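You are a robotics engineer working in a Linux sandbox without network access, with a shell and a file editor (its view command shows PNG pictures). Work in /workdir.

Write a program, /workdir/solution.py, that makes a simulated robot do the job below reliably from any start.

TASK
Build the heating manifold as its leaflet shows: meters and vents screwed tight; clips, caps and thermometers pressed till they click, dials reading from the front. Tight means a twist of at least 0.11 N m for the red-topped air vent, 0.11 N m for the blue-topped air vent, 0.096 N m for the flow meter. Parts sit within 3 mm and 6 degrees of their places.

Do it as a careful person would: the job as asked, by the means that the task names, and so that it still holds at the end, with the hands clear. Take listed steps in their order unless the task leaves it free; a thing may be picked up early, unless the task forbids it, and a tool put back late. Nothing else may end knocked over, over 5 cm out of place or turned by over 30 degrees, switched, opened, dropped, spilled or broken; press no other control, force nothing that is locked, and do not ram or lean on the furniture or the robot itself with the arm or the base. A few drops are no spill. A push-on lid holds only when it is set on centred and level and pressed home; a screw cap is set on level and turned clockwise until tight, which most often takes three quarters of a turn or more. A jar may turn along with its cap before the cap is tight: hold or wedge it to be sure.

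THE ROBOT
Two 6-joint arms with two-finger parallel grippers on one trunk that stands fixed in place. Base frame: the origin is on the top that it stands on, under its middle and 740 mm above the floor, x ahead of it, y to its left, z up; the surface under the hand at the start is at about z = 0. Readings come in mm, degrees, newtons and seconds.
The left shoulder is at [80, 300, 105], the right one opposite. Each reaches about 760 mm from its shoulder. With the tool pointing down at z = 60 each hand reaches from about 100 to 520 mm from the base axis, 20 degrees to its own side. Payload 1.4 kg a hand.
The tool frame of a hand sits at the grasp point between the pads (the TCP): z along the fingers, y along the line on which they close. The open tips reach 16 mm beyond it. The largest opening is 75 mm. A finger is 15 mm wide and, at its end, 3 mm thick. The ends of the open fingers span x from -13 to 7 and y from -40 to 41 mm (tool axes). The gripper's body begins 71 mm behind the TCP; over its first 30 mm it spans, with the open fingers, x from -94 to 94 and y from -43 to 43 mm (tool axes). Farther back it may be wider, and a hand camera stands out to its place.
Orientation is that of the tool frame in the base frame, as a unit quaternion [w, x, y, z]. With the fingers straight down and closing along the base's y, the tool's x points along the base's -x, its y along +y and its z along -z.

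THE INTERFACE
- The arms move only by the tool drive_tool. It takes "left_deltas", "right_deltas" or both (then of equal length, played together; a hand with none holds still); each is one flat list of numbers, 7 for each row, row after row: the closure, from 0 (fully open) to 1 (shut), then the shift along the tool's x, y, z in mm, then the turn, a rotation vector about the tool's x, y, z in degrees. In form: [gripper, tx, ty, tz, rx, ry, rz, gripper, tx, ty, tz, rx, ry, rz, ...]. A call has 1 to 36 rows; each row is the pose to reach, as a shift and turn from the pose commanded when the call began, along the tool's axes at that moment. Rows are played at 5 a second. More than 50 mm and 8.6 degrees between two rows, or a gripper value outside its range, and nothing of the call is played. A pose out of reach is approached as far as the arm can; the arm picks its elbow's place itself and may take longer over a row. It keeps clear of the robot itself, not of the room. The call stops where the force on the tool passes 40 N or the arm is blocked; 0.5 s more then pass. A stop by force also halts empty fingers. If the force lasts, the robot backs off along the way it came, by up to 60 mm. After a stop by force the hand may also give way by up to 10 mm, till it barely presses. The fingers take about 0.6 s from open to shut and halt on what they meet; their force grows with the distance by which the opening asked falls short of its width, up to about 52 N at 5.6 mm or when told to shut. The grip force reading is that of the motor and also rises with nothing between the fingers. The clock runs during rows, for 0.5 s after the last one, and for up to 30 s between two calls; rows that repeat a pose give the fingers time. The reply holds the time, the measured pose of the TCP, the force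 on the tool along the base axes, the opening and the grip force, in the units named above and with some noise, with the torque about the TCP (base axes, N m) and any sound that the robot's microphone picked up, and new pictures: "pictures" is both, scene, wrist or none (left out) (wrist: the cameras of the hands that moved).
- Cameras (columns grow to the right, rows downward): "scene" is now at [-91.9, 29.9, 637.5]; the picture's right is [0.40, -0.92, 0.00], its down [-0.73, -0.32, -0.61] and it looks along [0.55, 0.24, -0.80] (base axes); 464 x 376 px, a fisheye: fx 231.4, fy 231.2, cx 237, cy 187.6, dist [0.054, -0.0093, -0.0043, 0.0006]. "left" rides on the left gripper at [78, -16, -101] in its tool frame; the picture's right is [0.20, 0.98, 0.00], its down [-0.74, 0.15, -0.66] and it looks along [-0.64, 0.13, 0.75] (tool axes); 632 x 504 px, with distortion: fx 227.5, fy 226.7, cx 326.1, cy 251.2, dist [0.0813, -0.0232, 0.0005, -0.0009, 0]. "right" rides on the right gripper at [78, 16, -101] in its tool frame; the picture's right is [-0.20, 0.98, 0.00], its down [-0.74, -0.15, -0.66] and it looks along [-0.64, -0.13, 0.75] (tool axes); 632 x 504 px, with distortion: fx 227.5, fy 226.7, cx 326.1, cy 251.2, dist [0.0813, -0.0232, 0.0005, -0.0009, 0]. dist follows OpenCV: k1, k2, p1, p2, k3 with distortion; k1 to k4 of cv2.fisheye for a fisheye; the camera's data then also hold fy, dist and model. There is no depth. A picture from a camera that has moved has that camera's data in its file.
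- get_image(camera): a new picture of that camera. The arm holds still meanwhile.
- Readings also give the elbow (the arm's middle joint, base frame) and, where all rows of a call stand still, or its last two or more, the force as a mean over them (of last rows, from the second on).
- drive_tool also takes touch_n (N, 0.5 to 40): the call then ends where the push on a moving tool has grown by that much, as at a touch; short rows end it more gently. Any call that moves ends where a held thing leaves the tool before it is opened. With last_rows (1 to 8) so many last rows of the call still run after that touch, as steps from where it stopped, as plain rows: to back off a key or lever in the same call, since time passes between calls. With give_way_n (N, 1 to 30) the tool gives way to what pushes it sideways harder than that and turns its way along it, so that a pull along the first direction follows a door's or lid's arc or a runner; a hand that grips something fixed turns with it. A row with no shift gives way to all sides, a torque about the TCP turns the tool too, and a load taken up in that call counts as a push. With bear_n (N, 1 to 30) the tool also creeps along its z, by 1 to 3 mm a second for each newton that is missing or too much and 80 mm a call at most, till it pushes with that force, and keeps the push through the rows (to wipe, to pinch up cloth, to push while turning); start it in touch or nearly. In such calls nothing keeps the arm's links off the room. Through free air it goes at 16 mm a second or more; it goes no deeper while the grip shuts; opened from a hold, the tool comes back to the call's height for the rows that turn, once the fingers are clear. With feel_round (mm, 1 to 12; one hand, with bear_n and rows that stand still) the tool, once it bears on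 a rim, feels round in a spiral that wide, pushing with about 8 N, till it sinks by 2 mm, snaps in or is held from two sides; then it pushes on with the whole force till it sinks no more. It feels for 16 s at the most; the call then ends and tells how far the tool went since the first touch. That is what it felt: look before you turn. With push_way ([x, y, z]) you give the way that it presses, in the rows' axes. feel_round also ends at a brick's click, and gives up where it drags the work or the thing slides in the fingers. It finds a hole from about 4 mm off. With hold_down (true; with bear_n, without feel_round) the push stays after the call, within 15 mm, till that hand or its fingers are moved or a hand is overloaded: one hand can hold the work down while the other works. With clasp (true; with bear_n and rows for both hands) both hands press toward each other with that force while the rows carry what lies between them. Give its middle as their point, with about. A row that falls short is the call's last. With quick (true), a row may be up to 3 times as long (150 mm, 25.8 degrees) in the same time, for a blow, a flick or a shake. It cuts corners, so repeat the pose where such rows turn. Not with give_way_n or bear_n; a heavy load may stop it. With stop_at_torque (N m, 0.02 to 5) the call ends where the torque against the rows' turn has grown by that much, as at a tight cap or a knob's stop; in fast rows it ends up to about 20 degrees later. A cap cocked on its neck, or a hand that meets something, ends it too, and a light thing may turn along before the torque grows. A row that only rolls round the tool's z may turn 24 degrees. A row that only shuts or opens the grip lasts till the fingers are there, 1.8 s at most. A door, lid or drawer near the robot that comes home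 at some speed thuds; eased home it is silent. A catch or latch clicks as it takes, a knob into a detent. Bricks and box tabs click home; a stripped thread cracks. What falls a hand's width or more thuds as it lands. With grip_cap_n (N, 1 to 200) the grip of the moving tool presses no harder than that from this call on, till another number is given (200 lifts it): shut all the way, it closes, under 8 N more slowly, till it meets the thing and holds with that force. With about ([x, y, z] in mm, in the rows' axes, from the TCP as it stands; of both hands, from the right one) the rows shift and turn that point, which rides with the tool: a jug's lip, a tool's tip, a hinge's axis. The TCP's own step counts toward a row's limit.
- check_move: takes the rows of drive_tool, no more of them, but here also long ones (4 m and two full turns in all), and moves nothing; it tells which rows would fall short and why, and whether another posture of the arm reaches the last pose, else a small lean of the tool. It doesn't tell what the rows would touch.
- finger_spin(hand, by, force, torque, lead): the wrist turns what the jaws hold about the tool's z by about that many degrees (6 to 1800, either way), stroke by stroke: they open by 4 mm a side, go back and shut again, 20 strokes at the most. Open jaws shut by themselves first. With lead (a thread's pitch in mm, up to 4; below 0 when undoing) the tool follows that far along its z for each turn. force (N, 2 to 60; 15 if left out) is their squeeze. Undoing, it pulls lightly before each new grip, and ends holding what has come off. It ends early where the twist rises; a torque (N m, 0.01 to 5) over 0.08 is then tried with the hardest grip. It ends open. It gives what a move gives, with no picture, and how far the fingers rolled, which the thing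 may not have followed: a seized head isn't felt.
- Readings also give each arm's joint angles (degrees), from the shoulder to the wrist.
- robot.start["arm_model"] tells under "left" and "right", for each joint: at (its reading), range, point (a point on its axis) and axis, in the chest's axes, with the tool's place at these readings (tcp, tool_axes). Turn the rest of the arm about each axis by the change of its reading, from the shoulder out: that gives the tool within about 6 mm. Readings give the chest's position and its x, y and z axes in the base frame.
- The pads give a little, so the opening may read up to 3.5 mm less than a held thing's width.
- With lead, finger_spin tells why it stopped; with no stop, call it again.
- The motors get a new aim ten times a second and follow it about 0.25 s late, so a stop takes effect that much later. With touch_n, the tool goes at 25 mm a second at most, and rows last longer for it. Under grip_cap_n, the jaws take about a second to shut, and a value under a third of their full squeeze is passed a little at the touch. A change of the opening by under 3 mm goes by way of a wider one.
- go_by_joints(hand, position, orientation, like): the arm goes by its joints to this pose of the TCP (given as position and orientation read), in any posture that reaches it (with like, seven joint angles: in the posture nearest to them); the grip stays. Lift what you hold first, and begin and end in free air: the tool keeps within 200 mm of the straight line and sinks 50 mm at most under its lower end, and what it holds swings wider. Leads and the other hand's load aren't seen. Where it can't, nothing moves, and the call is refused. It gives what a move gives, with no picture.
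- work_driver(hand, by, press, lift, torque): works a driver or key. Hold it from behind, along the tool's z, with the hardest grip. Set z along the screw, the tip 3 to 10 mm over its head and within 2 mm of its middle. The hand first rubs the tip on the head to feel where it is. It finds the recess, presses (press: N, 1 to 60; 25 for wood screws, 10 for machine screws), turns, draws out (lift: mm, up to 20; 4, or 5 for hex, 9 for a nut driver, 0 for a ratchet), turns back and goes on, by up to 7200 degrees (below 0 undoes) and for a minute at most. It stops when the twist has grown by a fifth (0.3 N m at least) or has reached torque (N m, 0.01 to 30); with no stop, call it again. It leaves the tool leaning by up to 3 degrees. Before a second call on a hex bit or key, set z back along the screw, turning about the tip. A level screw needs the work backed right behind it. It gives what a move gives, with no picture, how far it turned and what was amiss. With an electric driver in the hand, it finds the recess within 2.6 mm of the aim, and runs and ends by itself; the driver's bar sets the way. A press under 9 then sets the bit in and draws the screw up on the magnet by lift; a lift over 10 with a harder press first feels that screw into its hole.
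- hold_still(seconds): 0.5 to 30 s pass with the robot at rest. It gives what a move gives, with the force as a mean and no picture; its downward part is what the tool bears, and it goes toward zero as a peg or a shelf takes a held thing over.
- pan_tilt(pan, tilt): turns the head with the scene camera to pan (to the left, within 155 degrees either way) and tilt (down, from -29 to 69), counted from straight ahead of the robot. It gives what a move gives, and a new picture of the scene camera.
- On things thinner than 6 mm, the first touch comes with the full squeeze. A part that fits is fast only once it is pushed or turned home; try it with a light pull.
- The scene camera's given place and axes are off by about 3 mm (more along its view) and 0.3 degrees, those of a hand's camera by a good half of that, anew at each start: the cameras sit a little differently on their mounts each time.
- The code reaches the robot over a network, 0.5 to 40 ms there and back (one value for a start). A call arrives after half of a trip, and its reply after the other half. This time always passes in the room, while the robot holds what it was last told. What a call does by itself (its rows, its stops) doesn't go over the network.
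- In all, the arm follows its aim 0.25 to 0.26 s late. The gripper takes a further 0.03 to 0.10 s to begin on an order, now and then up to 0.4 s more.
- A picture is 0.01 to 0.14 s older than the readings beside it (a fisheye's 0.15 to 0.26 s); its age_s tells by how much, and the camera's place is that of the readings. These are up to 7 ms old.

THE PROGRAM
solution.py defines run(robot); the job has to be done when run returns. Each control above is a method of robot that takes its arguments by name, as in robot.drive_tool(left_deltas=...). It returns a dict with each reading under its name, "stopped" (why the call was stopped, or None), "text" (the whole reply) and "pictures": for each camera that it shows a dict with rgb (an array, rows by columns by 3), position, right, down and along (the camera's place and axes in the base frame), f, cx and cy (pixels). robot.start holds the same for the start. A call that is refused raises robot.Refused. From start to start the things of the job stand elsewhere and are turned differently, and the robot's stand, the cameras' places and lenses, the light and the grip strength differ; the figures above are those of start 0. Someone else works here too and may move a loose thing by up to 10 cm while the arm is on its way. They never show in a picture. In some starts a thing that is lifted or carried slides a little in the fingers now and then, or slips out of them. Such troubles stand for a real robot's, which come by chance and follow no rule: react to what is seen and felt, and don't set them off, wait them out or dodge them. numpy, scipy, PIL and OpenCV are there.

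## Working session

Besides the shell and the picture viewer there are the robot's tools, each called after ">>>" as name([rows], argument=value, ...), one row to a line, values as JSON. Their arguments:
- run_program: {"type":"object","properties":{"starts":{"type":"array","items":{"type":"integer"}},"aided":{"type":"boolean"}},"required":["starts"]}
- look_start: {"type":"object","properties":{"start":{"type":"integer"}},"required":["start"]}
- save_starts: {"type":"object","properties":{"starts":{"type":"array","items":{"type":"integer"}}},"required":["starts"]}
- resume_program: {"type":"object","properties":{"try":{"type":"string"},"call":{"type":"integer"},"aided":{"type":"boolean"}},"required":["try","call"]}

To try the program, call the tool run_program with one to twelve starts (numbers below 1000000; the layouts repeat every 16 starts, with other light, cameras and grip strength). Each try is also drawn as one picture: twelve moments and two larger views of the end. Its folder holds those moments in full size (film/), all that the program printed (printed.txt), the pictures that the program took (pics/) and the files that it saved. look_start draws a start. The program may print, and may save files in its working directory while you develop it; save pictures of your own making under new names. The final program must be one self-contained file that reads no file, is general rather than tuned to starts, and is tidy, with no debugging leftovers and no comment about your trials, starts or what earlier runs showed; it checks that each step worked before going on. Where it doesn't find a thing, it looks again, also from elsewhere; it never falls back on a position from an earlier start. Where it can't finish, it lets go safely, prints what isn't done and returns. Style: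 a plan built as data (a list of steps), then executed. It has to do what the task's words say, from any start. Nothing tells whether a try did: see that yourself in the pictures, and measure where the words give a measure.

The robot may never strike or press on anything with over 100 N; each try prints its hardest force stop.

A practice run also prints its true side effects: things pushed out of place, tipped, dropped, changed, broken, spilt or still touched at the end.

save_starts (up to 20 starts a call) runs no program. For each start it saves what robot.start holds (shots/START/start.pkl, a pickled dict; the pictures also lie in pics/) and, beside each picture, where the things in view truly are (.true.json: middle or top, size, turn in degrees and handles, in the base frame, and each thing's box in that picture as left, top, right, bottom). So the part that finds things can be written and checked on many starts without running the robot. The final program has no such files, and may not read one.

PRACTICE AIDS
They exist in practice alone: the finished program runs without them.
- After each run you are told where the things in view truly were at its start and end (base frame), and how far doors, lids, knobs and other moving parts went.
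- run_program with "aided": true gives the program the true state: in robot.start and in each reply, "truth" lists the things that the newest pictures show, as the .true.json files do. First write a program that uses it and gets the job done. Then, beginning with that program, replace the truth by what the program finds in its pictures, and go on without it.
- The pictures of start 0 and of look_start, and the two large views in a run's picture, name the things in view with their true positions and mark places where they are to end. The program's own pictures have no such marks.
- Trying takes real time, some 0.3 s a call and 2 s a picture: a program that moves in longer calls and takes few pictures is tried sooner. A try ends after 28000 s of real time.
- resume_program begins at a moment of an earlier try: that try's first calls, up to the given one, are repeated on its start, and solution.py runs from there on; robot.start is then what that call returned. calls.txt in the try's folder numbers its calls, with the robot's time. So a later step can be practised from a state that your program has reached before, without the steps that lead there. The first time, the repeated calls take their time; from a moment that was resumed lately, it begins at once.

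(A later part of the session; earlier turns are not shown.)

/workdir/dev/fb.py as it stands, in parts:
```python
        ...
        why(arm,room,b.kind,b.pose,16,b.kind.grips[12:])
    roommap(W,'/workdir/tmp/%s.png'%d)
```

>>> run_program(starts=[304,305,306,307,308,309,310,311,312,313,314,315])

```text
start 304: the program ran to its end; ended at 1437 s after 684 calls; force stops 0; side effects: none; picture: runs/031_start304/film.png
truly, at the start (base frame, mm): red-ended manifold bar middle [364.0, 610.0, 42.0], turned 0.0 degrees; blue-ended manifold bar middle [263.0, 718.0, 37.0], turned 11.0 degrees; valve insert middle [536.0, -78.0, 10.0], turned -94.0 degrees; valve insert middle [225.0, -248.0, 15.0], turned -29.0 degrees; bar clip middle [265.0, 13.0, 42.0], turned -90.0 degrees; bar clip middle [265.0, -49.0, 42.0], turned -90.0 degrees; bar clip middle [250.0, -101.0, 42.0], turned 91.0 degrees; bar clip middle [265.0, -173.0, 42.0], turned -90.0 degrees; flow meter middle [400.0, 13.0, 38.0], turned -90.0 degrees; flow meter middle [400.0, -49.0, 38.0], turned -90.0 degrees; flow meter middle [400.0, -111.0, 38.0], turned -90.0 degrees; valve cap middle [467.0, 13.0, 32.0], turned -90.0 degrees; valve cap middle [458.0, -39.0, 32.0], turned -56.0 degrees; valve cap middle [455.0, -104.0, 32.0], turned 100.0 degrees; red-topped air vent middle [644.0, -124.0, 30.0], turned 58.0 degrees; blue-topped air vent middle [124.0, -175.0, 30.0], turned -77.0 degrees
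truly, at the end (base frame, mm): red-ended manifold bar middle [383.0, 232.0, 49.0], turned -90.0 degrees; blue-ended manifold bar middle [287.0, 231.0, 49.0], turned -90.0 degrees; bar clip middle [383.0, 315.0, 45.0], turned 90.0 degrees; bar clip middle [383.0, 145.0, 45.0], turned -90.0 degrees; bar clip middle [287.0, 315.0, 45.0], turned 90.0 degrees; bar clip middle [287.0, 145.0, 45.0], turned -90.0 degrees; flow meter middle [383.0, 231.0, 94.0], turned -75.0 degrees; flow meter middle [383.0, 281.0, 94.0], turned -76.0 degrees; flow meter middle [383.0, 181.0, 94.0], turned -46.0 degrees; valve cap middle [287.0, 230.0, 84.0], turned 0.0 degrees; valve cap middle [287.0, 280.0, 84.0], turned -56.0 degrees; valve cap middle [287.0, 180.0, 84.0], turned 115.0 degrees; red-topped air vent middle [382.0, 110.0, 95.0], turned 88.0 degrees; blue-topped air vent middle [286.0, 109.0, 95.0], turned -2.0 degrees; dial thermometer middle [384.0, 351.0, 83.0], turned -88.0 degrees; dial thermometer middle [288.0, 351.0, 83.0], turned -88.0 degrees
The manifold is built.

start 305: the program ran to its end; ended at 1330 s after 637 calls; force stops 0; side effects: none; picture: runs/031_start305/film.png
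truly, at the start (base frame, mm): red-ended manifold bar middle [290.0, 531.0, 37.0], turned -1.0 degrees; blue-ended manifold bar middle [364.0, 330.0, 42.0], turned 0.0 degrees; valve insert middle [151.0, -222.0, 15.0], turned -120.0 degrees; valve insert middle [198.0, -41.0, 15.0], turned -177.0 degrees; bar clip middle [265.0, -187.0, 42.0], turned -90.0 degrees; bar clip middle [273.0, -236.0, 42.0], turned -81.0 degrees; bar clip middle [265.0, -311.0, 42.0], turned -90.0 degrees; bar clip middle [265.0, -373.0, 42.0], turned -90.0 degrees; flow meter middle [400.0, -187.0, 38.0], turned -90.0 degrees; flow meter middle [400.0, -249.0, 38.0], turned -90.0 degrees; flow meter middle [400.0, -311.0, 38.0], turned -90.0 degrees; valve cap middle [467.0, -187.0, 32.0], turned -90.0 degrees; valve cap middle [467.0, -249.0, 32.0], turned -90.0 degrees; valve cap middle [486.0, -317.0, 32.0], turned 86.0 degrees; red-topped air vent middle [279.0, -465.0, 14.0], turned 10.0 degrees; blue-topped air vent middle [552.0, -247.0, 30.0], turned 91.0 degrees
truly, at the end (base frame, mm): red-ended manifold bar middle [383.0, 31.0, 49.0], turned -90.0 degrees; blue-ended manifold bar middle [287.0, 31.0, 49.0], turned -90.0 degrees; bar clip middle [383.0, 115.0, 45.0], turned -90.0 degrees; bar clip middle [287.0, 115.0, 45.0], turned -90.0 degrees; bar clip middle [287.0, -55.0, 45.0], turned 90.0 degrees; bar clip middle [383.0, -55.0, 45.0], turned 90.0 degrees; flow meter middle [383.0, -21.0, 94.0], turned -16.0 degrees; flow meter middle [383.0, 79.0, 94.0], turned -30.0 degrees; flow meter middle [383.0, 29.0, 94.0], turned -45.0 degrees; valve cap middle [287.0, -20.0, 84.0], turned -47.0 degrees; valve cap middle [287.0, 80.0, 84.0], turned -65.0 degrees;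 valve cap middle [287.0, 30.0, 84.0], turned 145.0 degrees; red-topped air vent middle [382.0, -92.0, 95.0], turned 46.0 degrees; blue-topped air vent middle [286.0, -91.0, 95.0], turned 151.0 degrees; dial thermometer middle [384.0, 150.0, 83.0], turned -89.0 degrees; dial thermometer middle [288.0, 151.0, 83.0], turned -90.0 degrees
The manifold is built.

start 306: the program ran to its end; ended at 1322 s after 633 calls; force stops 0; side effects: none; picture: runs/031_start306/film.png
truly, at the start (base frame, mm): red-ended manifold bar middle [349.0, 306.0, 42.0], turned 2.0 degrees; blue-ended manifold bar middle [351.0, 226.0, 42.0], turned 2.0 degrees; valve insert middle [166.0, -218.0, 15.0], turned -180.0 degrees; valve insert middle [196.0, -306.0, 15.0], turned -34.0 degrees; valve insert middle [162.0, -443.0, 15.0], turned -163.0 degrees; bar clip middle [265.0, -287.0, 42.0], turned -90.0 degrees; bar clip middle [265.0, -349.0, 42.0], turned -90.0 degrees; bar clip middle [265.0, -411.0, 42.0], turned -90.0 degrees; bar clip middle [245.0, -478.0, 42.0], turned -121.0 degrees; flow meter middle [400.0, -287.0, 38.0], turned -90.0 degrees; flow meter middle [400.0, -349.0, 38.0], turned -90.0 degrees; flow meter middle [400.0, -411.0, 38.0], turned -90.0 degrees; valve cap middle [467.0, -287.0, 32.0], turned -90.0 degrees; valve cap middle [448.0, -348.0, 32.0], turned -17.0 degrees; valve cap middle [467.0, -411.0, 32.0], turned -90.0 degrees; red-topped air vent middle [115.0, -520.0, 30.0], turned 68.0 degrees
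truly, at the end (base frame, mm): red-ended manifold bar middle [383.0, -68.0, 49.0], turned -90.0 degrees; blue-ended manifold bar middle [287.0, -69.0, 49.0], turned -90.0 degrees; bar clip middle [287.0, -155.0, 45.0], turned -90.0 degrees; bar clip middle [287.0, 15.0, 45.0], turned 90.0 degrees; bar clip middle [383.0, 15.0, 45.0], turned 90.0 degrees; bar clip middle [383.0, -155.0, 45.0], turned 90.0 degrees; flow meter middle [383.0, -70.0, 94.0], turned -1.0 degrees; flow meter middle [383.0, -120.0, 94.0], turned -75.0 degrees; flow meter middle [383.0, -20.0, 94.0], turned -1.0 degrees; valve cap middle [287.0, -20.0, 84.0], turned -61.0 degrees; valve cap middle [287.0, -120.0, 84.0], turned 42.0 degrees; valve cap middle [287.0, -70.0, 84.0], turned -16.0 degrees; red-topped air vent middle [382.0, -191.0, 95.0], turned -173.0 degrees; blue-topped air vent middle [286.0, -191.0, 95.0], turned -18.0 degrees; dial thermometer middle [384.0, 51.0, 83.0], turned -91.0 degrees; dial thermometer middle [288.0, 51.0, 83.0], turned -89.0 degrees
The manifold is built.

start 307: the program ran to its end; ended at 1390 s after 672 calls; force stops 0; side effects: none; picture: runs/031_start307/film.png
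truly, at the start (base frame, mm): red-ended manifold bar middle [394.0, 466.0, 37.0], turned 9.0 degrees; blue-ended manifold bar middle [357.0, 327.0, 42.0], turned -3.0 degrees; valve insert middle [203.0, -42.0, 15.0], turned -44.0 degrees; valve insert middle [289.0, -424.0, 15.0], turned 85.0 degrees; valve insert middle [602.0, -415.0, 15.0], turned -136.0 degrees; bar clip middle [265.0, -187.0, 42.0], turned -90.0 degrees; bar clip middle [285.0, -237.0, 42.0], turned -95.0 degrees; bar clip middle [265.0, -311.0, 42.0], turned -90.0 degrees; bar clip middle [280.0, -359.0, 42.0], turned -52.0 degrees; flow meter middle [400.0, -187.0, 38.0], turned -90.0 degrees; flow meter middle [400.0, -249.0, 38.0], turned -90.0 degrees; flow meter middle [400.0, -311.0, 38.0], turned -90.0 degrees; valve cap middle [467.0, -187.0, 32.0], turned -90.0 degrees; valve cap middle [467.0, -249.0, 32.0], turned -90.0 degrees; valve cap middle [467.0, -311.0, 32.0], turned -90.0 degrees; red-topped air vent middle [154.0, -229.0, 30.0], turned -178.0 degrees
truly, at the end (base frame, mm): red-ended manifold bar middle [383.0, 31.0, 49.0], turned -90.0 degrees; blue-ended manifold bar middle [287.0, 32.0, 49.0], turned -90.0 degrees; bar clip middle [383.0, 115.0, 45.0], turned -90.0 degrees; bar clip middle [383.0, -55.0, 45.0], turned -90.0 degrees; bar clip middle [287.0, -55.0, 45.0], turned 90.0 degrees; bar clip middle [287.0, 115.0, 45.0], turned 90.0 degrees; flow meter middle [383.0, -20.0, 94.0], turned -16.0 degrees; flow meter middle [383.0, 80.0, 94.0], turned -45.0 degrees; flow meter middle [383.0, 30.0, 94.0], turned -46.0 degrees; valve cap middle [287.0, 30.0, 84.0], turned -90.0 degrees; valve cap middle [287.0, -20.0, 84.0], turned -46.0 degrees; valve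 cap middle [287.0, 80.0, 84.0], turned 14.0 degrees; red-topped air vent middle [382.0, -91.0, 95.0], turned -74.0 degrees; blue-topped air vent middle [286.0, -91.0, 95.0], turned 130.0 degrees; dial thermometer middle [383.0, 151.0, 83.0], turned -89.0 degrees; dial thermometer middle [288.0, 151.0, 83.0], turned -90.0 degrees
The manifold is built.

start 308: the program ran to its end; ended at 1338 s after 643 calls; force stops 0; side effects: none; picture: runs/031_start308/film.png
truly, at the start (base frame, mm): red-ended manifold bar middle [356.0, 479.0, 42.0], turned -1.0 degrees; blue-ended manifold bar middle [355.0, 399.0, 42.0], turned -1.0 degrees; valve insert middle [200.0, -175.0, 15.0], turned 146.0 degrees; valve insert middle [279.0, -414.0, 15.0], turned 89.0 degrees; bar clip middle [276.0, -129.0, 42.0], turned 164.0 degrees; bar clip middle [265.0, -199.0, 42.0], turned -90.0 degrees; bar clip middle [265.0, -261.0, 42.0], turned -90.0 degrees; bar clip middle [265.0, -323.0, 42.0], turned -90.0 degrees; flow meter middle [400.0, -137.0, 38.0], turned -90.0 degrees; flow meter middle [400.0, -199.0, 38.0], turned -90.0 degrees; flow meter middle [400.0, -261.0, 38.0], turned -90.0 degrees; valve cap middle [485.0, -131.0, 32.0], turned -94.0 degrees; valve cap middle [467.0, -199.0, 32.0], turned -90.0 degrees; valve cap middle [467.0, -261.0, 32.0], turned -90.0 degrees; red-topped air vent middle [483.0, -58.0, 30.0], turned 158.0 degrees; blue-topped air vent middle [153.0, -199.0, 30.0], turned 68.0 degrees
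truly, at the end (base frame, mm): red-ended manifold bar middle [383.0, 82.0, 49.0], turned -90.0 degrees; blue-ended manifold bar middle [287.0, 81.0, 49.0], turned -90.0 degrees; bar clip middle [383.0, 165.0, 45.0], turned 90.0 degrees; bar clip middle [383.0, -5.0, 45.0], turned -90.0 degrees; bar clip middle [287.0, 165.0, 45.0], turned -90.0 degrees; bar clip middle [287.0, -5.0, 45.0], turned 90.0 degrees; flow meter middle [383.0, 130.0, 94.0], turned -75.0 degrees; flow meter middle [383.0, 80.0, 94.0], turned -30.0 degrees; flow meter middle [383.0, 30.0, 94.0], turned -31.0 degrees; valve cap middle [287.0, 80.0, 84.0], turned -64.0 degrees; valve cap middle [287.0, 130.0, 84.0], turned -74.0 degrees; valve cap middle [287.0, 30.0, 84.0], turned -31.0 degrees; red-topped air vent middle [382.0, -41.0, 95.0], turned 156.0 degrees; blue-topped air vent middle [286.0, -41.0, 95.0], turned 68.0 degrees; dial thermometer middle [384.0, 201.0, 83.0], turned -90.0 degrees; dial thermometer middle [288.0, 201.0, 83.0], turned -90.0 degrees
The manifold is built.

start 309: the program ran to its end; ended at 1404 s after 661 calls; force stops 0; side effects: none; picture: runs/031_start309/film.png
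truly, at the start (base frame, mm): red-ended manifold bar middle [319.0, 464.0, 42.0], turned 13.0 degrees; blue-ended manifold bar middle [337.0, 386.0, 42.0], turned 13.0 degrees; valve insert middle [475.0, 179.0, 15.0], turned 35.0 degrees; valve insert middle [554.0, -262.0, 15.0], turned 172.0 degrees; valve insert middle [485.0, -23.0, 15.0], turned -145.0 degrees; bar clip middle [265.0, -137.0, 42.0], turned -90.0 degrees; bar clip middle [247.0, -192.0, 42.0], turned 56.0 degrees; bar clip middle [265.0, -261.0, 42.0], turned -90.0 degrees; bar clip middle [251.0, -381.0, 23.0], turned -175.0 degrees; flow meter middle [400.0, -137.0, 38.0], turned -90.0 degrees; flow meter middle [400.0, -199.0, 38.0], turned -90.0 degrees; flow meter middle [400.0, -261.0, 38.0], turned -90.0 degrees; valve cap middle [467.0, -137.0, 32.0], turned -90.0 degrees; valve cap middle [467.0, -199.0, 32.0], turned -90.0 degrees; valve cap middle [467.0, -261.0, 32.0], turned -90.0 degrees; red-topped air vent middle [569.0, -203.0, 30.0], turned -146.0 degrees
truly, at the end (base frame, mm): red-ended manifold bar middle [383.0, 82.0, 49.0], turned -90.0 degrees; blue-ended manifold bar middle [287.0, 82.0, 49.0], turned -90.0 degrees; bar clip middle [383.0, 165.0, 45.0], turned -90.0 degrees; bar clip middle [383.0, -5.0, 45.0], turned 90.0 degrees; bar clip middle [287.0, 165.0, 45.0], turned -90.0 degrees; bar clip middle [287.0, -5.0, 45.0], turned -90.0 degrees; flow meter middle [383.0, 130.0, 94.0], turned -136.0 degrees; flow meter middle [383.0, 80.0, 94.0], turned -15.0 degrees; flow meter middle [383.0, 30.0, 94.0], turned -76.0 degrees; valve cap middle [287.0, 81.0, 84.0], turned -90.0 degrees; valve cap middle [287.0, 131.0, 84.0], turned -60.0 degrees; valve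 cap middle [287.0, 31.0, 84.0], turned -15.0 degrees; red-topped air vent middle [382.0, -41.0, 95.0], turned -105.0 degrees; blue-topped air vent middle [286.0, -40.0, 95.0], turned -179.0 degrees; dial thermometer middle [383.0, 201.0, 83.0], turned -89.0 degrees; dial thermometer middle [288.0, 202.0, 83.0], turned -90.0 degrees
red vent on the red bar, screwed tight: the red vent slipped out of the fingers
The manifold is built.

start 310: the program ran to its end; ended at 1422 s after 692 calls; force stops 0; side effects: none; picture: runs/031_start310/film.png
truly, at the start (base frame, mm): red-ended manifold bar middle [359.0, 704.0, 37.0], turned 54.0 degrees; blue-ended manifold bar middle [364.0, 530.0, 42.0], turned 0.0 degrees; valve insert middle [208.0, 105.0, 15.0], turned -118.0 degrees; valve insert middle [566.0, -42.0, 15.0], turned 49.0 degrees; valve insert middle [138.0, -172.0, 15.0], turned 86.0 degrees; bar clip middle [265.0, 13.0, 42.0], turned -90.0 degrees; bar clip middle [265.0, -49.0, 42.0], turned -90.0 degrees; bar clip middle [248.0, -97.0, 42.0], turned -152.0 degrees; bar clip middle [265.0, -173.0, 42.0], turned -90.0 degrees; flow meter middle [400.0, 13.0, 38.0], turned -90.0 degrees; flow meter middle [400.0, -49.0, 38.0], turned -90.0 degrees; flow meter middle [400.0, -111.0, 38.0], turned -90.0 degrees; valve cap middle [453.0, 10.0, 32.0], turned 133.0 degrees; valve cap middle [467.0, -49.0, 32.0], turned -90.0 degrees; valve cap middle [467.0, -111.0, 32.0], turned -90.0 degrees; red-topped air vent middle [638.0, -41.0, 30.0], turned -134.0 degrees
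truly, at the end (base frame, mm): red-ended manifold bar middle [383.0, 232.0, 49.0], turned -90.0 degrees; blue-ended manifold bar middle [287.0, 232.0, 49.0], turned -90.0 degrees; bar clip middle [383.0, 315.0, 45.0], turned -90.0 degrees; bar clip middle [287.0, 315.0, 45.0], turned -90.0 degrees; bar clip middle [287.0, 145.0, 45.0], turned -90.0 degrees; bar clip middle [383.0, 145.0, 45.0], turned -90.0 degrees; flow meter middle [383.0, 231.0, 94.0], turned -121.0 degrees; flow meter middle [383.0, 281.0, 94.0], turned -45.0 degrees; flow meter middle [383.0, 181.0, 94.0], turned 0.0 degrees; valve cap middle [287.0, 230.0, 84.0], turned 148.0 degrees; valve cap middle [287.0, 280.0, 84.0], turned -89.0 degrees; valve cap middle [287.0, 180.0, 84.0], turned -30.0 degrees; red-topped air vent middle [382.0, 110.0, 95.0], turned -135.0 degrees; blue-topped air vent middle [286.0, 109.0, 95.0], turned -76.0 degrees; dial thermometer middle [384.0, 351.0, 83.0], turned -90.0 degrees; dial thermometer middle [288.0, 351.0, 83.0], turned -89.0 degrees
valve insert on the blue bar, set in: the part does not go in
The manifold is built.

start 311: the program ran to its end; ended at 1295 s after 640 calls; force stops 0; side effects: none; picture: runs/031_start311/film.png
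truly, at the start (base frame, mm): red-ended manifold bar middle [341.0, 613.0, 42.0], turned 2.0 degrees; blue-ended manifold bar middle [343.0, 533.0, 42.0], turned 2.0 degrees; valve insert middle [202.0, 121.0, 15.0], turned -38.0 degrees; valve insert middle [151.0, 81.0, 15.0], turned 38.0 degrees; bar clip middle [265.0, 13.0, 42.0], turned -90.0 degrees; bar clip middle [265.0, -49.0, 42.0], turned -90.0 degrees; bar clip middle [263.0, -95.0, 42.0], turned 95.0 degrees; bar clip middle [257.0, -168.0, 42.0], turned 20.0 degrees; flow meter middle [400.0, 13.0, 38.0], turned -90.0 degrees; flow meter middle [400.0, -49.0, 38.0], turned -90.0 degrees; flow meter middle [400.0, -111.0, 38.0], turned -90.0 degrees; valve cap middle [467.0, 13.0, 32.0], turned -90.0 degrees; valve cap middle [454.0, -57.0, 32.0], turned -29.0 degrees; valve cap middle [467.0, -111.0, 32.0], turned -90.0 degrees; red-topped air vent middle [198.0, -35.0, 30.0], turned -10.0 degrees; blue-topped air vent middle [171.0, -198.0, 30.0], turned 68.0 degrees
truly, at the end (base frame, mm): red-ended manifold bar middle [383.0, 232.0, 49.0], turned -90.0 degrees; blue-ended manifold bar middle [287.0, 232.0, 49.0], turned -90.0 degrees; bar clip middle [383.0, 315.0, 45.0], turned -90.0 degrees; bar clip middle [383.0, 145.0, 45.0], turned -90.0 degrees; bar clip middle [287.0, 315.0, 45.0], turned 90.0 degrees; bar clip middle [287.0, 145.0, 45.0], turned 90.0 degrees; flow meter middle [383.0, 230.0, 94.0], turned -90.0 degrees; flow meter middle [383.0, 280.0, 94.0], turned -120.0 degrees; flow meter middle [383.0, 180.0, 94.0], turned -31.0 degrees; valve cap middle [287.0, 231.0, 84.0], turned -90.0 degrees; valve cap middle [287.0, 281.0, 84.0], turned -31.0 degrees; valve cap middle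 [287.0, 181.0, 84.0], turned -46.0 degrees; red-topped air vent middle [382.0, 109.0, 95.0], turned 50.0 degrees; blue-topped air vent middle [286.0, 110.0, 95.0], turned 97.0 degrees; dial thermometer middle [384.0, 351.0, 83.0], turned -89.0 degrees; dial thermometer middle [288.0, 352.0, 83.0], turned -91.0 degrees
The manifold is built.

start 312: the program ran to its end; ended at 1402 s after 683 calls; force stops 0; side effects: none; picture: runs/031_start312/film.png
truly, at the start (base frame, mm): red-ended manifold bar middle [336.0, 604.0, 42.0], turned 2.0 degrees; blue-ended manifold bar middle [338.0, 524.0, 42.0], turned 2.0 degrees; valve insert middle [457.0, 138.0, 15.0], turned -93.0 degrees; valve insert middle [363.0, -231.0, 15.0], turned -3.0 degrees; bar clip middle [247.0, 5.0, 42.0], turned 143.0 degrees; bar clip middle [265.0, -49.0, 42.0], turned -90.0 degrees; bar clip middle [261.0, -99.0, 42.0], turned -99.0 degrees; bar clip middle [265.0, -173.0, 42.0], turned -90.0 degrees; flow meter middle [400.0, 13.0, 38.0], turned -90.0 degrees; flow meter middle [400.0, -49.0, 38.0], turned -90.0 degrees; flow meter middle [400.0, -111.0, 38.0], turned -90.0 degrees; valve cap middle [467.0, 13.0, 32.0], turned -90.0 degrees; valve cap middle [467.0, -49.0, 32.0], turned -90.0 degrees; valve cap middle [467.0, -111.0, 32.0], turned -90.0 degrees; red-topped air vent middle [603.0, -127.0, 30.0], turned 135.0 degrees; blue-topped air vent middle [145.0, -164.0, 30.0], turned -23.0 degrees
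truly, at the end (base frame, mm): red-ended manifold bar middle [383.0, 232.0, 49.0], turned -90.0 degrees; blue-ended manifold bar middle [287.0, 231.0, 49.0], turned -90.0 degrees; bar clip middle [383.0, 145.0, 45.0], turned 90.0 degrees; bar clip middle [383.0, 315.0, 45.0], turned 90.0 degrees; bar clip middle [287.0, 315.0, 45.0], turned -90.0 degrees; bar clip middle [287.0, 145.0, 45.0], turned -90.0 degrees; flow meter middle [383.0, 231.0, 94.0], turned -75.0 degrees; flow meter middle [383.0, 281.0, 94.0], turned -75.0 degrees; flow meter middle [383.0, 181.0, 94.0], turned -105.0 degrees; valve cap middle [287.0, 230.0, 84.0], turned -58.0 degrees; valve cap middle [287.0, 280.0, 84.0], turned -89.0 degrees; valve cap middle [287.0, 180.0, 84.0], turned -75.0 degrees; red-topped air vent middle [382.0, 110.0, 95.0], turned 164.0 degrees; blue-topped air vent middle [286.0, 109.0, 95.0], turned 6.0 degrees; dial thermometer middle [384.0, 352.0, 83.0], turned -92.0 degrees; dial thermometer middle [288.0, 351.0, 83.0], turned -91.0 degrees
valve cap on the blue bar, pressed till it clicks: the valve cap is not where it was seen
The manifold is built.

start 313: the program ran to its end; ended at 1430 s after 683 calls; force stops 0; side effects: none; picture: runs/031_start313/film.png
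truly, at the start (base frame, mm): red-ended manifold bar middle [338.0, 528.0, 42.0], turned 0.0 degrees; blue-ended manifold bar middle [339.0, 448.0, 42.0], turned 0.0 degrees; valve insert middle [229.0, -362.0, 15.0], turned 164.0 degrees; valve insert middle [200.0, 145.0, 15.0], turned 136.0 degrees; bar clip middle [248.0, -84.0, 42.0], turned 67.0 degrees; bar clip middle [265.0, -149.0, 42.0], turned -90.0 degrees; bar clip middle [263.0, -194.0, 42.0], turned 175.0 degrees; bar clip middle [265.0, -273.0, 42.0], turned -90.0 degrees; flow meter middle [400.0, -87.0, 38.0], turned -90.0 degrees; flow meter middle [400.0, -149.0, 38.0], turned -90.0 degrees; flow meter middle [400.0, -211.0, 38.0], turned -90.0 degrees; valve cap middle [467.0, -87.0, 32.0], turned -90.0 degrees; valve cap middle [467.0, -149.0, 32.0], turned -90.0 degrees; valve cap middle [467.0, -211.0, 32.0], turned -90.0 degrees; red-topped air vent middle [569.0, -125.0, 30.0], turned -139.0 degrees; blue-topped air vent middle [565.0, -263.0, 14.0], turned 90.0 degrees
truly, at the end (base frame, mm): red-ended manifold bar middle [383.0, 132.0, 49.0], turned -90.0 degrees; blue-ended manifold bar middle [287.0, 131.0, 49.0], turned -90.0 degrees; bar clip middle [383.0, 45.0, 45.0], turned 90.0 degrees; bar clip middle [383.0, 215.0, 45.0], turned 91.0 degrees; bar clip middle [287.0, 215.0, 45.0], turned 90.0 degrees; bar clip middle [287.0, 45.0, 45.0], turned -90.0 degrees; flow meter middle [383.0, 131.0, 94.0], turned -105.0 degrees; flow meter middle [383.0, 181.0, 94.0], turned -90.0 degrees; flow meter middle [383.0, 81.0, 94.0], turned -30.0 degrees; valve cap middle [287.0, 79.0, 84.0], turned -15.0 degrees; valve cap middle [287.0, 129.0, 84.0], turned -89.0 degrees; valve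 cap middle [287.0, 179.0, 84.0], turned -16.0 degrees; red-topped air vent middle [382.0, 10.0, 95.0], turned -79.0 degrees; blue-topped air vent middle [286.0, 8.0, 95.0], turned 158.0 degrees; dial thermometer middle [384.0, 252.0, 83.0], turned -90.0 degrees; dial thermometer middle [287.0, 250.0, 83.0], turned -91.0 degrees
The manifold is built.

start 314: the program ran to its end; ended at 1552 s after 740 calls; force stops 0; side effects: none; picture: runs/031_start314/film.png
truly, at the start (base frame, mm): red-ended manifold bar middle [375.0, 686.0, 37.0], turned 153.0 degrees; blue-ended manifold bar middle [337.0, 524.0, 42.0], turned 3.0 degrees; valve insert middle [163.0, -23.0, 15.0], turned -125.0 degrees; valve insert middle [580.0, -25.0, 15.0], turned 146.0 degrees; valve insert middle [335.0, -111.0, 20.0], turned -90.0 degrees; bar clip middle [265.0, 13.0, 42.0], turned -90.0 degrees; bar clip middle [265.0, -49.0, 42.0], turned -90.0 degrees; bar clip middle [265.0, -111.0, 42.0], turned -90.0 degrees; bar clip middle [265.0, -173.0, 42.0], turned -90.0 degrees; flow meter middle [400.0, 13.0, 38.0], turned -90.0 degrees; flow meter middle [400.0, -49.0, 38.0], turned -90.0 degrees; flow meter middle [400.0, -111.0, 38.0], turned -90.0 degrees; valve cap middle [467.0, -4.0, 32.0], turned 179.0 degrees; valve cap middle [467.0, -49.0, 32.0], turned -90.0 degrees; valve cap middle [479.0, -111.0, 32.0], turned 165.0 degrees; red-topped air vent middle [196.0, -104.0, 30.0], turned 156.0 degrees
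truly, at the end (base frame, mm): red-ended manifold bar middle [383.0, 232.0, 49.0], turned -90.0 degrees; blue-ended manifold bar middle [287.0, 231.0, 49.0], turned -90.0 degrees; bar clip middle [383.0, 315.0, 45.0], turned -90.0 degrees; bar clip middle [383.0, 145.0, 45.0], turned -90.0 degrees; bar clip middle [287.0, 315.0, 45.0], turned -90.0 degrees; bar clip middle [287.0, 145.0, 45.0], turned -91.0 degrees; flow meter middle [383.0, 231.0, 94.0], turned -75.0 degrees; flow meter middle [383.0, 281.0, 94.0], turned -15.0 degrees; flow meter middle [383.0, 181.0, 94.0], turned -61.0 degrees; valve cap middle [287.0, 229.0, 84.0], turned -106.0 degrees; valve cap middle [287.0, 279.0, 84.0], turned -90.0 degrees; valve cap middle [287.0, 179.0, 84.0], turned -165.0 degrees; red-topped air vent middle [383.0, 110.0, 95.0], turned -145.0 degrees; blue-topped air vent middle [286.0, 108.0, 95.0], turned -103.0 degrees; dial thermometer middle [383.0, 352.0, 83.0], turned -90.0 degrees; dial thermometer middle [288.0, 350.0, 83.0], turned -90.0 degrees
red thermometer on the red bar, pressed till it clicks: the part does not go in
blue thermometer on the blue bar, pressed till it clicks: the blue thermometer has shifted
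The manifold is built.

start 315: the program ran to its end; ended at 1379 s after 656 calls; force stops 0; side effects: none; picture: runs/031_start315/film.png
truly, at the start (base frame, mm): red-ended manifold bar middle [296.0, 701.0, 37.0], turned 143.0 degrees; blue-ended manifold bar middle [301.0, 530.0, 42.0], turned 5.0 degrees; valve insert middle [196.0, -258.0, 15.0], turned 173.0 degrees; valve insert middle [426.0, 301.0, 15.0], turned 43.0 degrees; valve insert middle [51.0, -162.0, 15.0], turned -47.0 degrees; bar clip middle [215.0, 13.0, 42.0], turned -90.0 degrees; bar clip middle [215.0, -49.0, 42.0], turned -90.0 degrees; bar clip middle [215.0, -111.0, 42.0], turned -90.0 degrees; bar clip middle [197.0, -166.0, 42.0], turned -55.0 degrees; flow meter middle [350.0, 13.0, 38.0], turned -90.0 degrees; flow meter middle [350.0, -49.0, 38.0], turned -90.0 degrees; flow meter middle [350.0, -111.0, 38.0], turned -90.0 degrees; valve cap middle [417.0, 13.0, 32.0], turned -90.0 degrees; valve cap middle [417.0, -49.0, 32.0], turned -90.0 degrees; valve cap middle [417.0, -111.0, 32.0], turned -90.0 degrees; red-topped air vent middle [587.0, -122.0, 30.0], turned -89.0 degrees
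truly, at the end (base frame, mm): red-ended manifold bar middle [333.0, 231.0, 49.0], turned -90.0 degrees; blue-ended manifold bar middle [237.0, 231.0, 49.0], turned -90.0 degrees; bar clip middle [333.0, 315.0, 45.0], turned -90.0 degrees; bar clip middle [333.0, 145.0, 45.0], turned -90.0 degrees; bar clip middle [237.0, 315.0, 45.0], turned -90.0 degrees; bar clip middle [237.0, 145.0, 45.0], turned -90.0 degrees; flow meter middle [333.0, 230.0, 94.0], turned -75.0 degrees; flow meter middle [333.0, 280.0, 94.0], turned -105.0 degrees; flow meter middle [333.0, 180.0, 94.0], turned -90.0 degrees; valve cap middle [237.0, 180.0, 84.0], turned -62.0 degrees; valve cap middle [237.0, 280.0, 84.0], turned -106.0 degrees; valve cap middle [237.0, 230.0, 84.0], turned -70.0 degrees; red-topped air vent middle [333.0, 109.0, 95.0], turned -43.0 degrees; blue-topped air vent middle [236.0, 109.0, 95.0], turned -142.0 degrees; dial thermometer middle [333.0, 351.0, 83.0], turned -92.0 degrees; dial thermometer middle [238.0, 351.0, 83.0], turned -88.0 degrees
The manifold is built.
```

```bash
cd /workdir && md5sum solution.py tmp/solution_031.py && ls runs/031_start314 && ls runs/031_start314/film && ls runs/031_start314/pics | wc -l && cat runs/031_start314/printed.txt | cut -c1-300 | head -20 && sed -n '1,3p;200,203p' runs/031_start314/calls.txt | cut -c1-260
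```

```text
c8a7a013d202bc61dd1a18c921d1f0fd  solution.py
c8a7a013d202bc61dd1a18c921d1f0fd  tmp/solution_031.py
calls.txt
film
film.png
pics
printed.txt
solution.py
00_0s.png
01_43s.png
02_100s.png
03_171s.png
04_246s.png
05_387s.png
06_536s.png
07_777s.png
08_908s.png
09_1119s.png
10_1316s.png
11_1552s.png
246
red thermometer on the red bar, pressed till it clicks: the part does not go in
blue thermometer on the blue bar, pressed till it clicks: the blue thermometer has shifted
The manifold is built.
1 4.1 s drive_tool
2 7.5 s drive_tool
3 8.7 s pan_tilt
200 414.8 s drive_tool
201 414.8 s get_image
202 419.4 s drive_tool
203 419.5 s get_image
```

View /workdir/runs/031_start314/film.png

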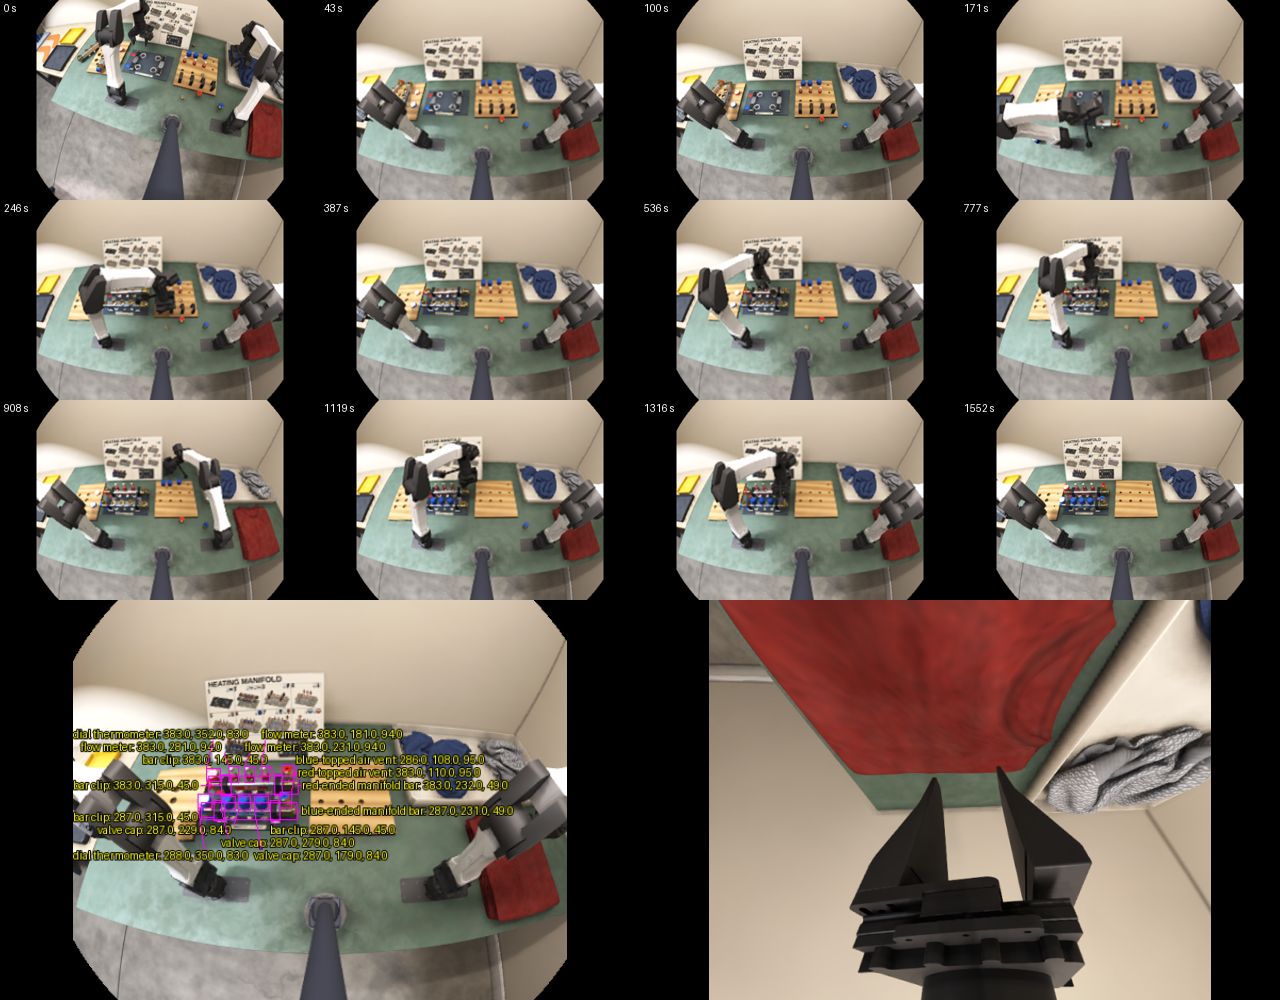

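```bash
cd /workdir && cat > dev/ends.py <<'E'
import cv2,glob,sys,numpy as np,os
run=sys.argv[1];A=[];B=[]
for d in sorted(glob.glob('/workdir/runs/%s_start*'%run)):
    p=sorted(f for f in glob.glob(d+'/pics/*.png') if 'scene' not in f)[-1]
    im=cv2.resize(cv2.imread(p)[::-1,::-1][:400,40:590],(400,290));cv2.putText(im,d.split('start')[-1],(4,18),0,.6,(0,255,255),2);A.append(im)
    e=cv2.imread(sorted(glob.glob(d+'/film/*.png'))[-1]);h,w=e.shape[:2]
    im=cv2.resize(e[int(.25*h):int(.72*h),int(.12*w):int(.88*w)],(540,270),interpolation=cv2.INTER_CUBIC);cv2.putText(im,d.split('start')[-1],(4,18),0,.6,(0,255,255),2);B.append(im)
for L,c,o in((A,4,'a'),(B,3,'b')):
    while len(L)%c: L.append(L[0]*0)
    cv2.imwrite('/workdir/tmp/%s.png'%o,np.vstack([np.hstack(L[i:i+c]) for i in range(0,len(L),c)]))
E
python dev/ends.py 031; ls runs/031_start314/pics | tail -30 | tr '\n' ' '
```

```text
721_left.json 721_left.png 732_left.json 732_left.png 742_left.json 742_left.png 745_left.json 745_left.png 747_left.json 747_left.png 751_left.json 751_left.png 759_left.json 759_left.png 762_left.json 762_left.png 766_left.json 766_left.png 777_left.json 777_left.png 779_left.json 779_left.png 782_left.json 782_left.png 784_left.json 784_left.png 789_left.json 789_left.png 797_left.json 797_left.png 
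```

View /workdir/tmp/a.png

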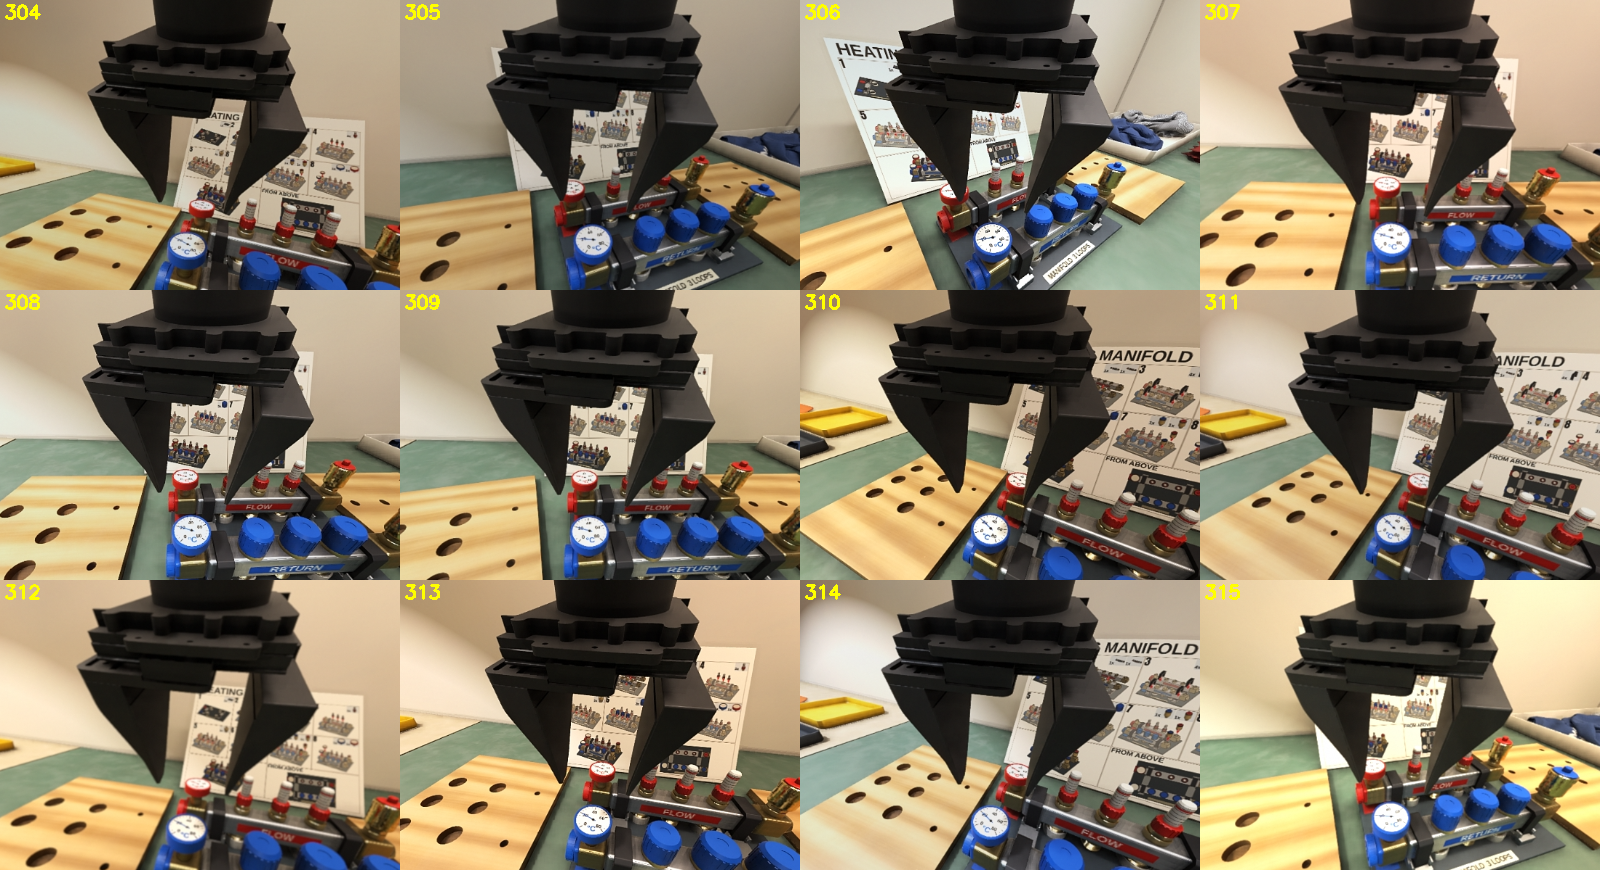

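View /workdir/tmp/b.png

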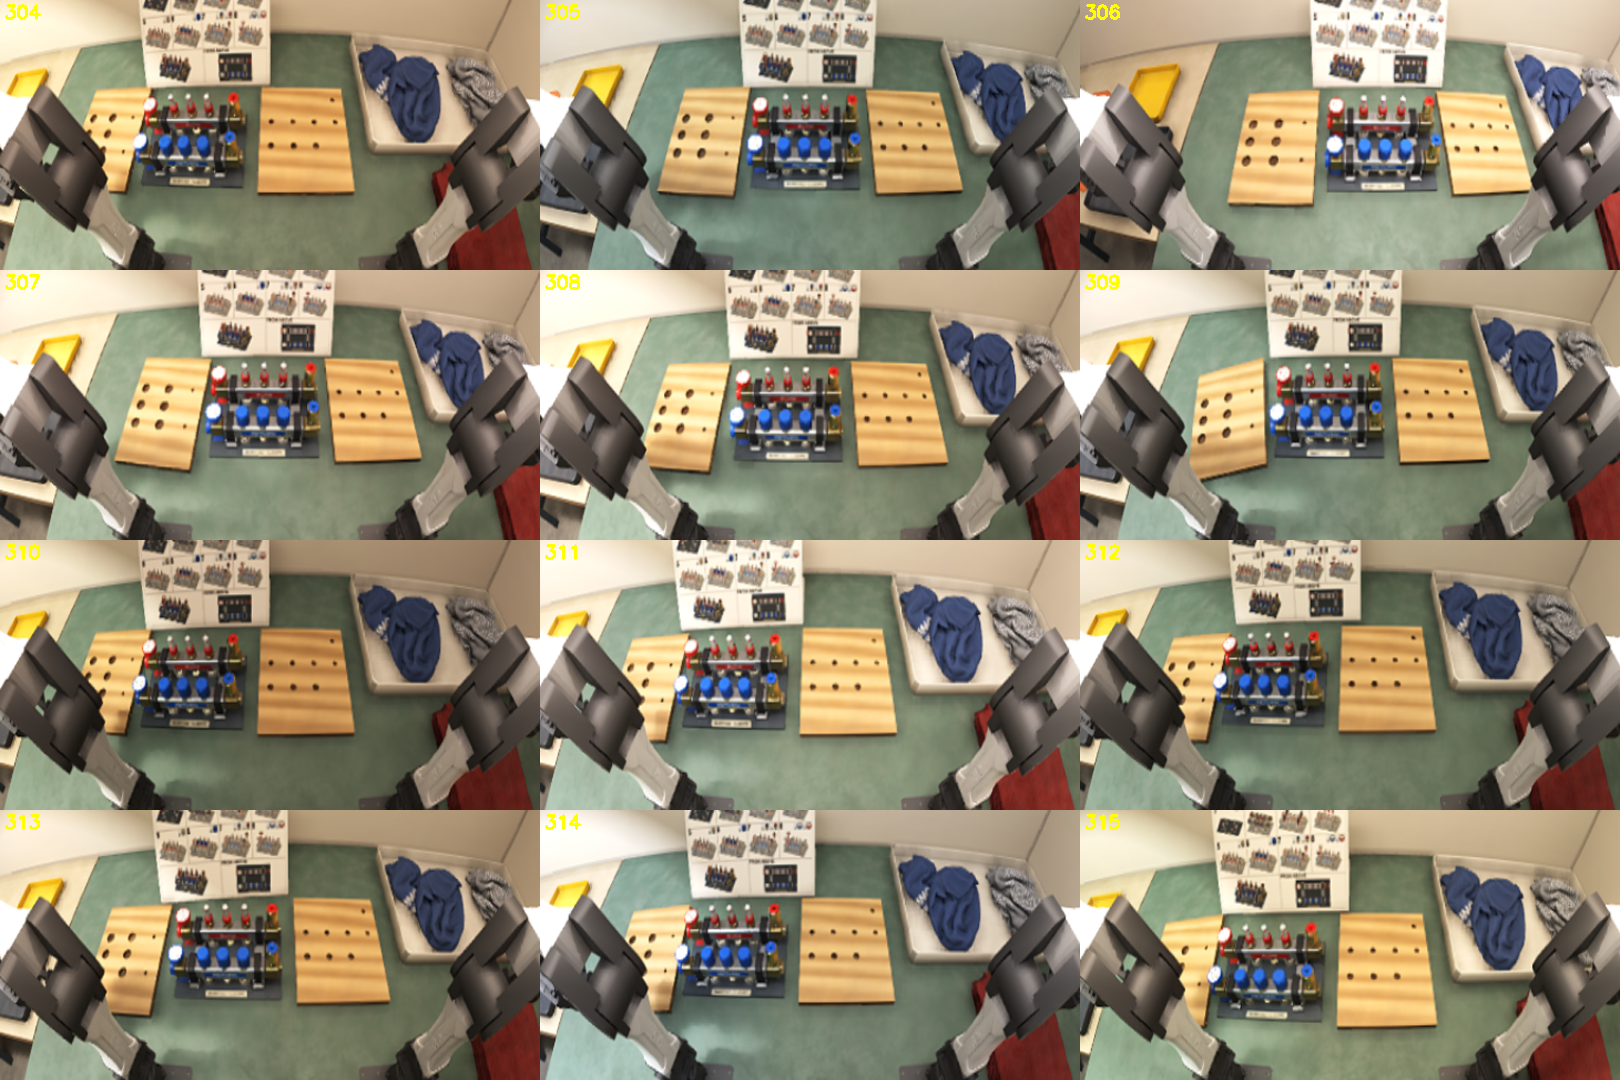

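```bash
cd /workdir && md5sum solution.py tmp/solution_031.py && wc solution.py && ls && cat dev/ends.py
```

```text
c8a7a013d202bc61dd1a18c921d1f0fd  solution.py
c8a7a013d202bc61dd1a18c921d1f0fd  tmp/solution_031.py
  2561  15412 126155 solution.py
__pycache__
dev
pics
runs
shots
solution.py
src
start0
tmp
import cv2,glob,sys,numpy as np,os
run=sys.argv[1];A=[];B=[]
for d in sorted(glob.glob('/workdir/runs/%s_start*'%run)):
    p=sorted(f for f in glob.glob(d+'/pics/*.png') if 'scene' not in f)[-1]
    im=cv2.resize(cv2.imread(p)[::-1,::-1][:400,40:590],(400,290));cv2.putText(im,d.split('start')[-1],(4,18),0,.6,(0,255,255),2);A.append(im)
    e=cv2.imread(sorted(glob.glob(d+'/film/*.png'))[-1]);h,w=e.shape[:2]
    im=cv2.resize(e[int(.25*h):int(.72*h),int(.12*w):int(.88*w)],(540,270),interpolation=cv2.INTER_CUBIC);cv2.putText(im,d.split('start')[-1],(4,18),0,.6,(0,255,255),2);B.append(im)
for L,c,o in((A,4,'a'),(B,3,'b')):
    while len(L)%c: L.append(L[0]*0)
    cv2.imwrite('/workdir/tmp/%s.png'%o,np.vstack([np.hstack(L[i:i+c]) for i in range(0,len(L),c)]))
```

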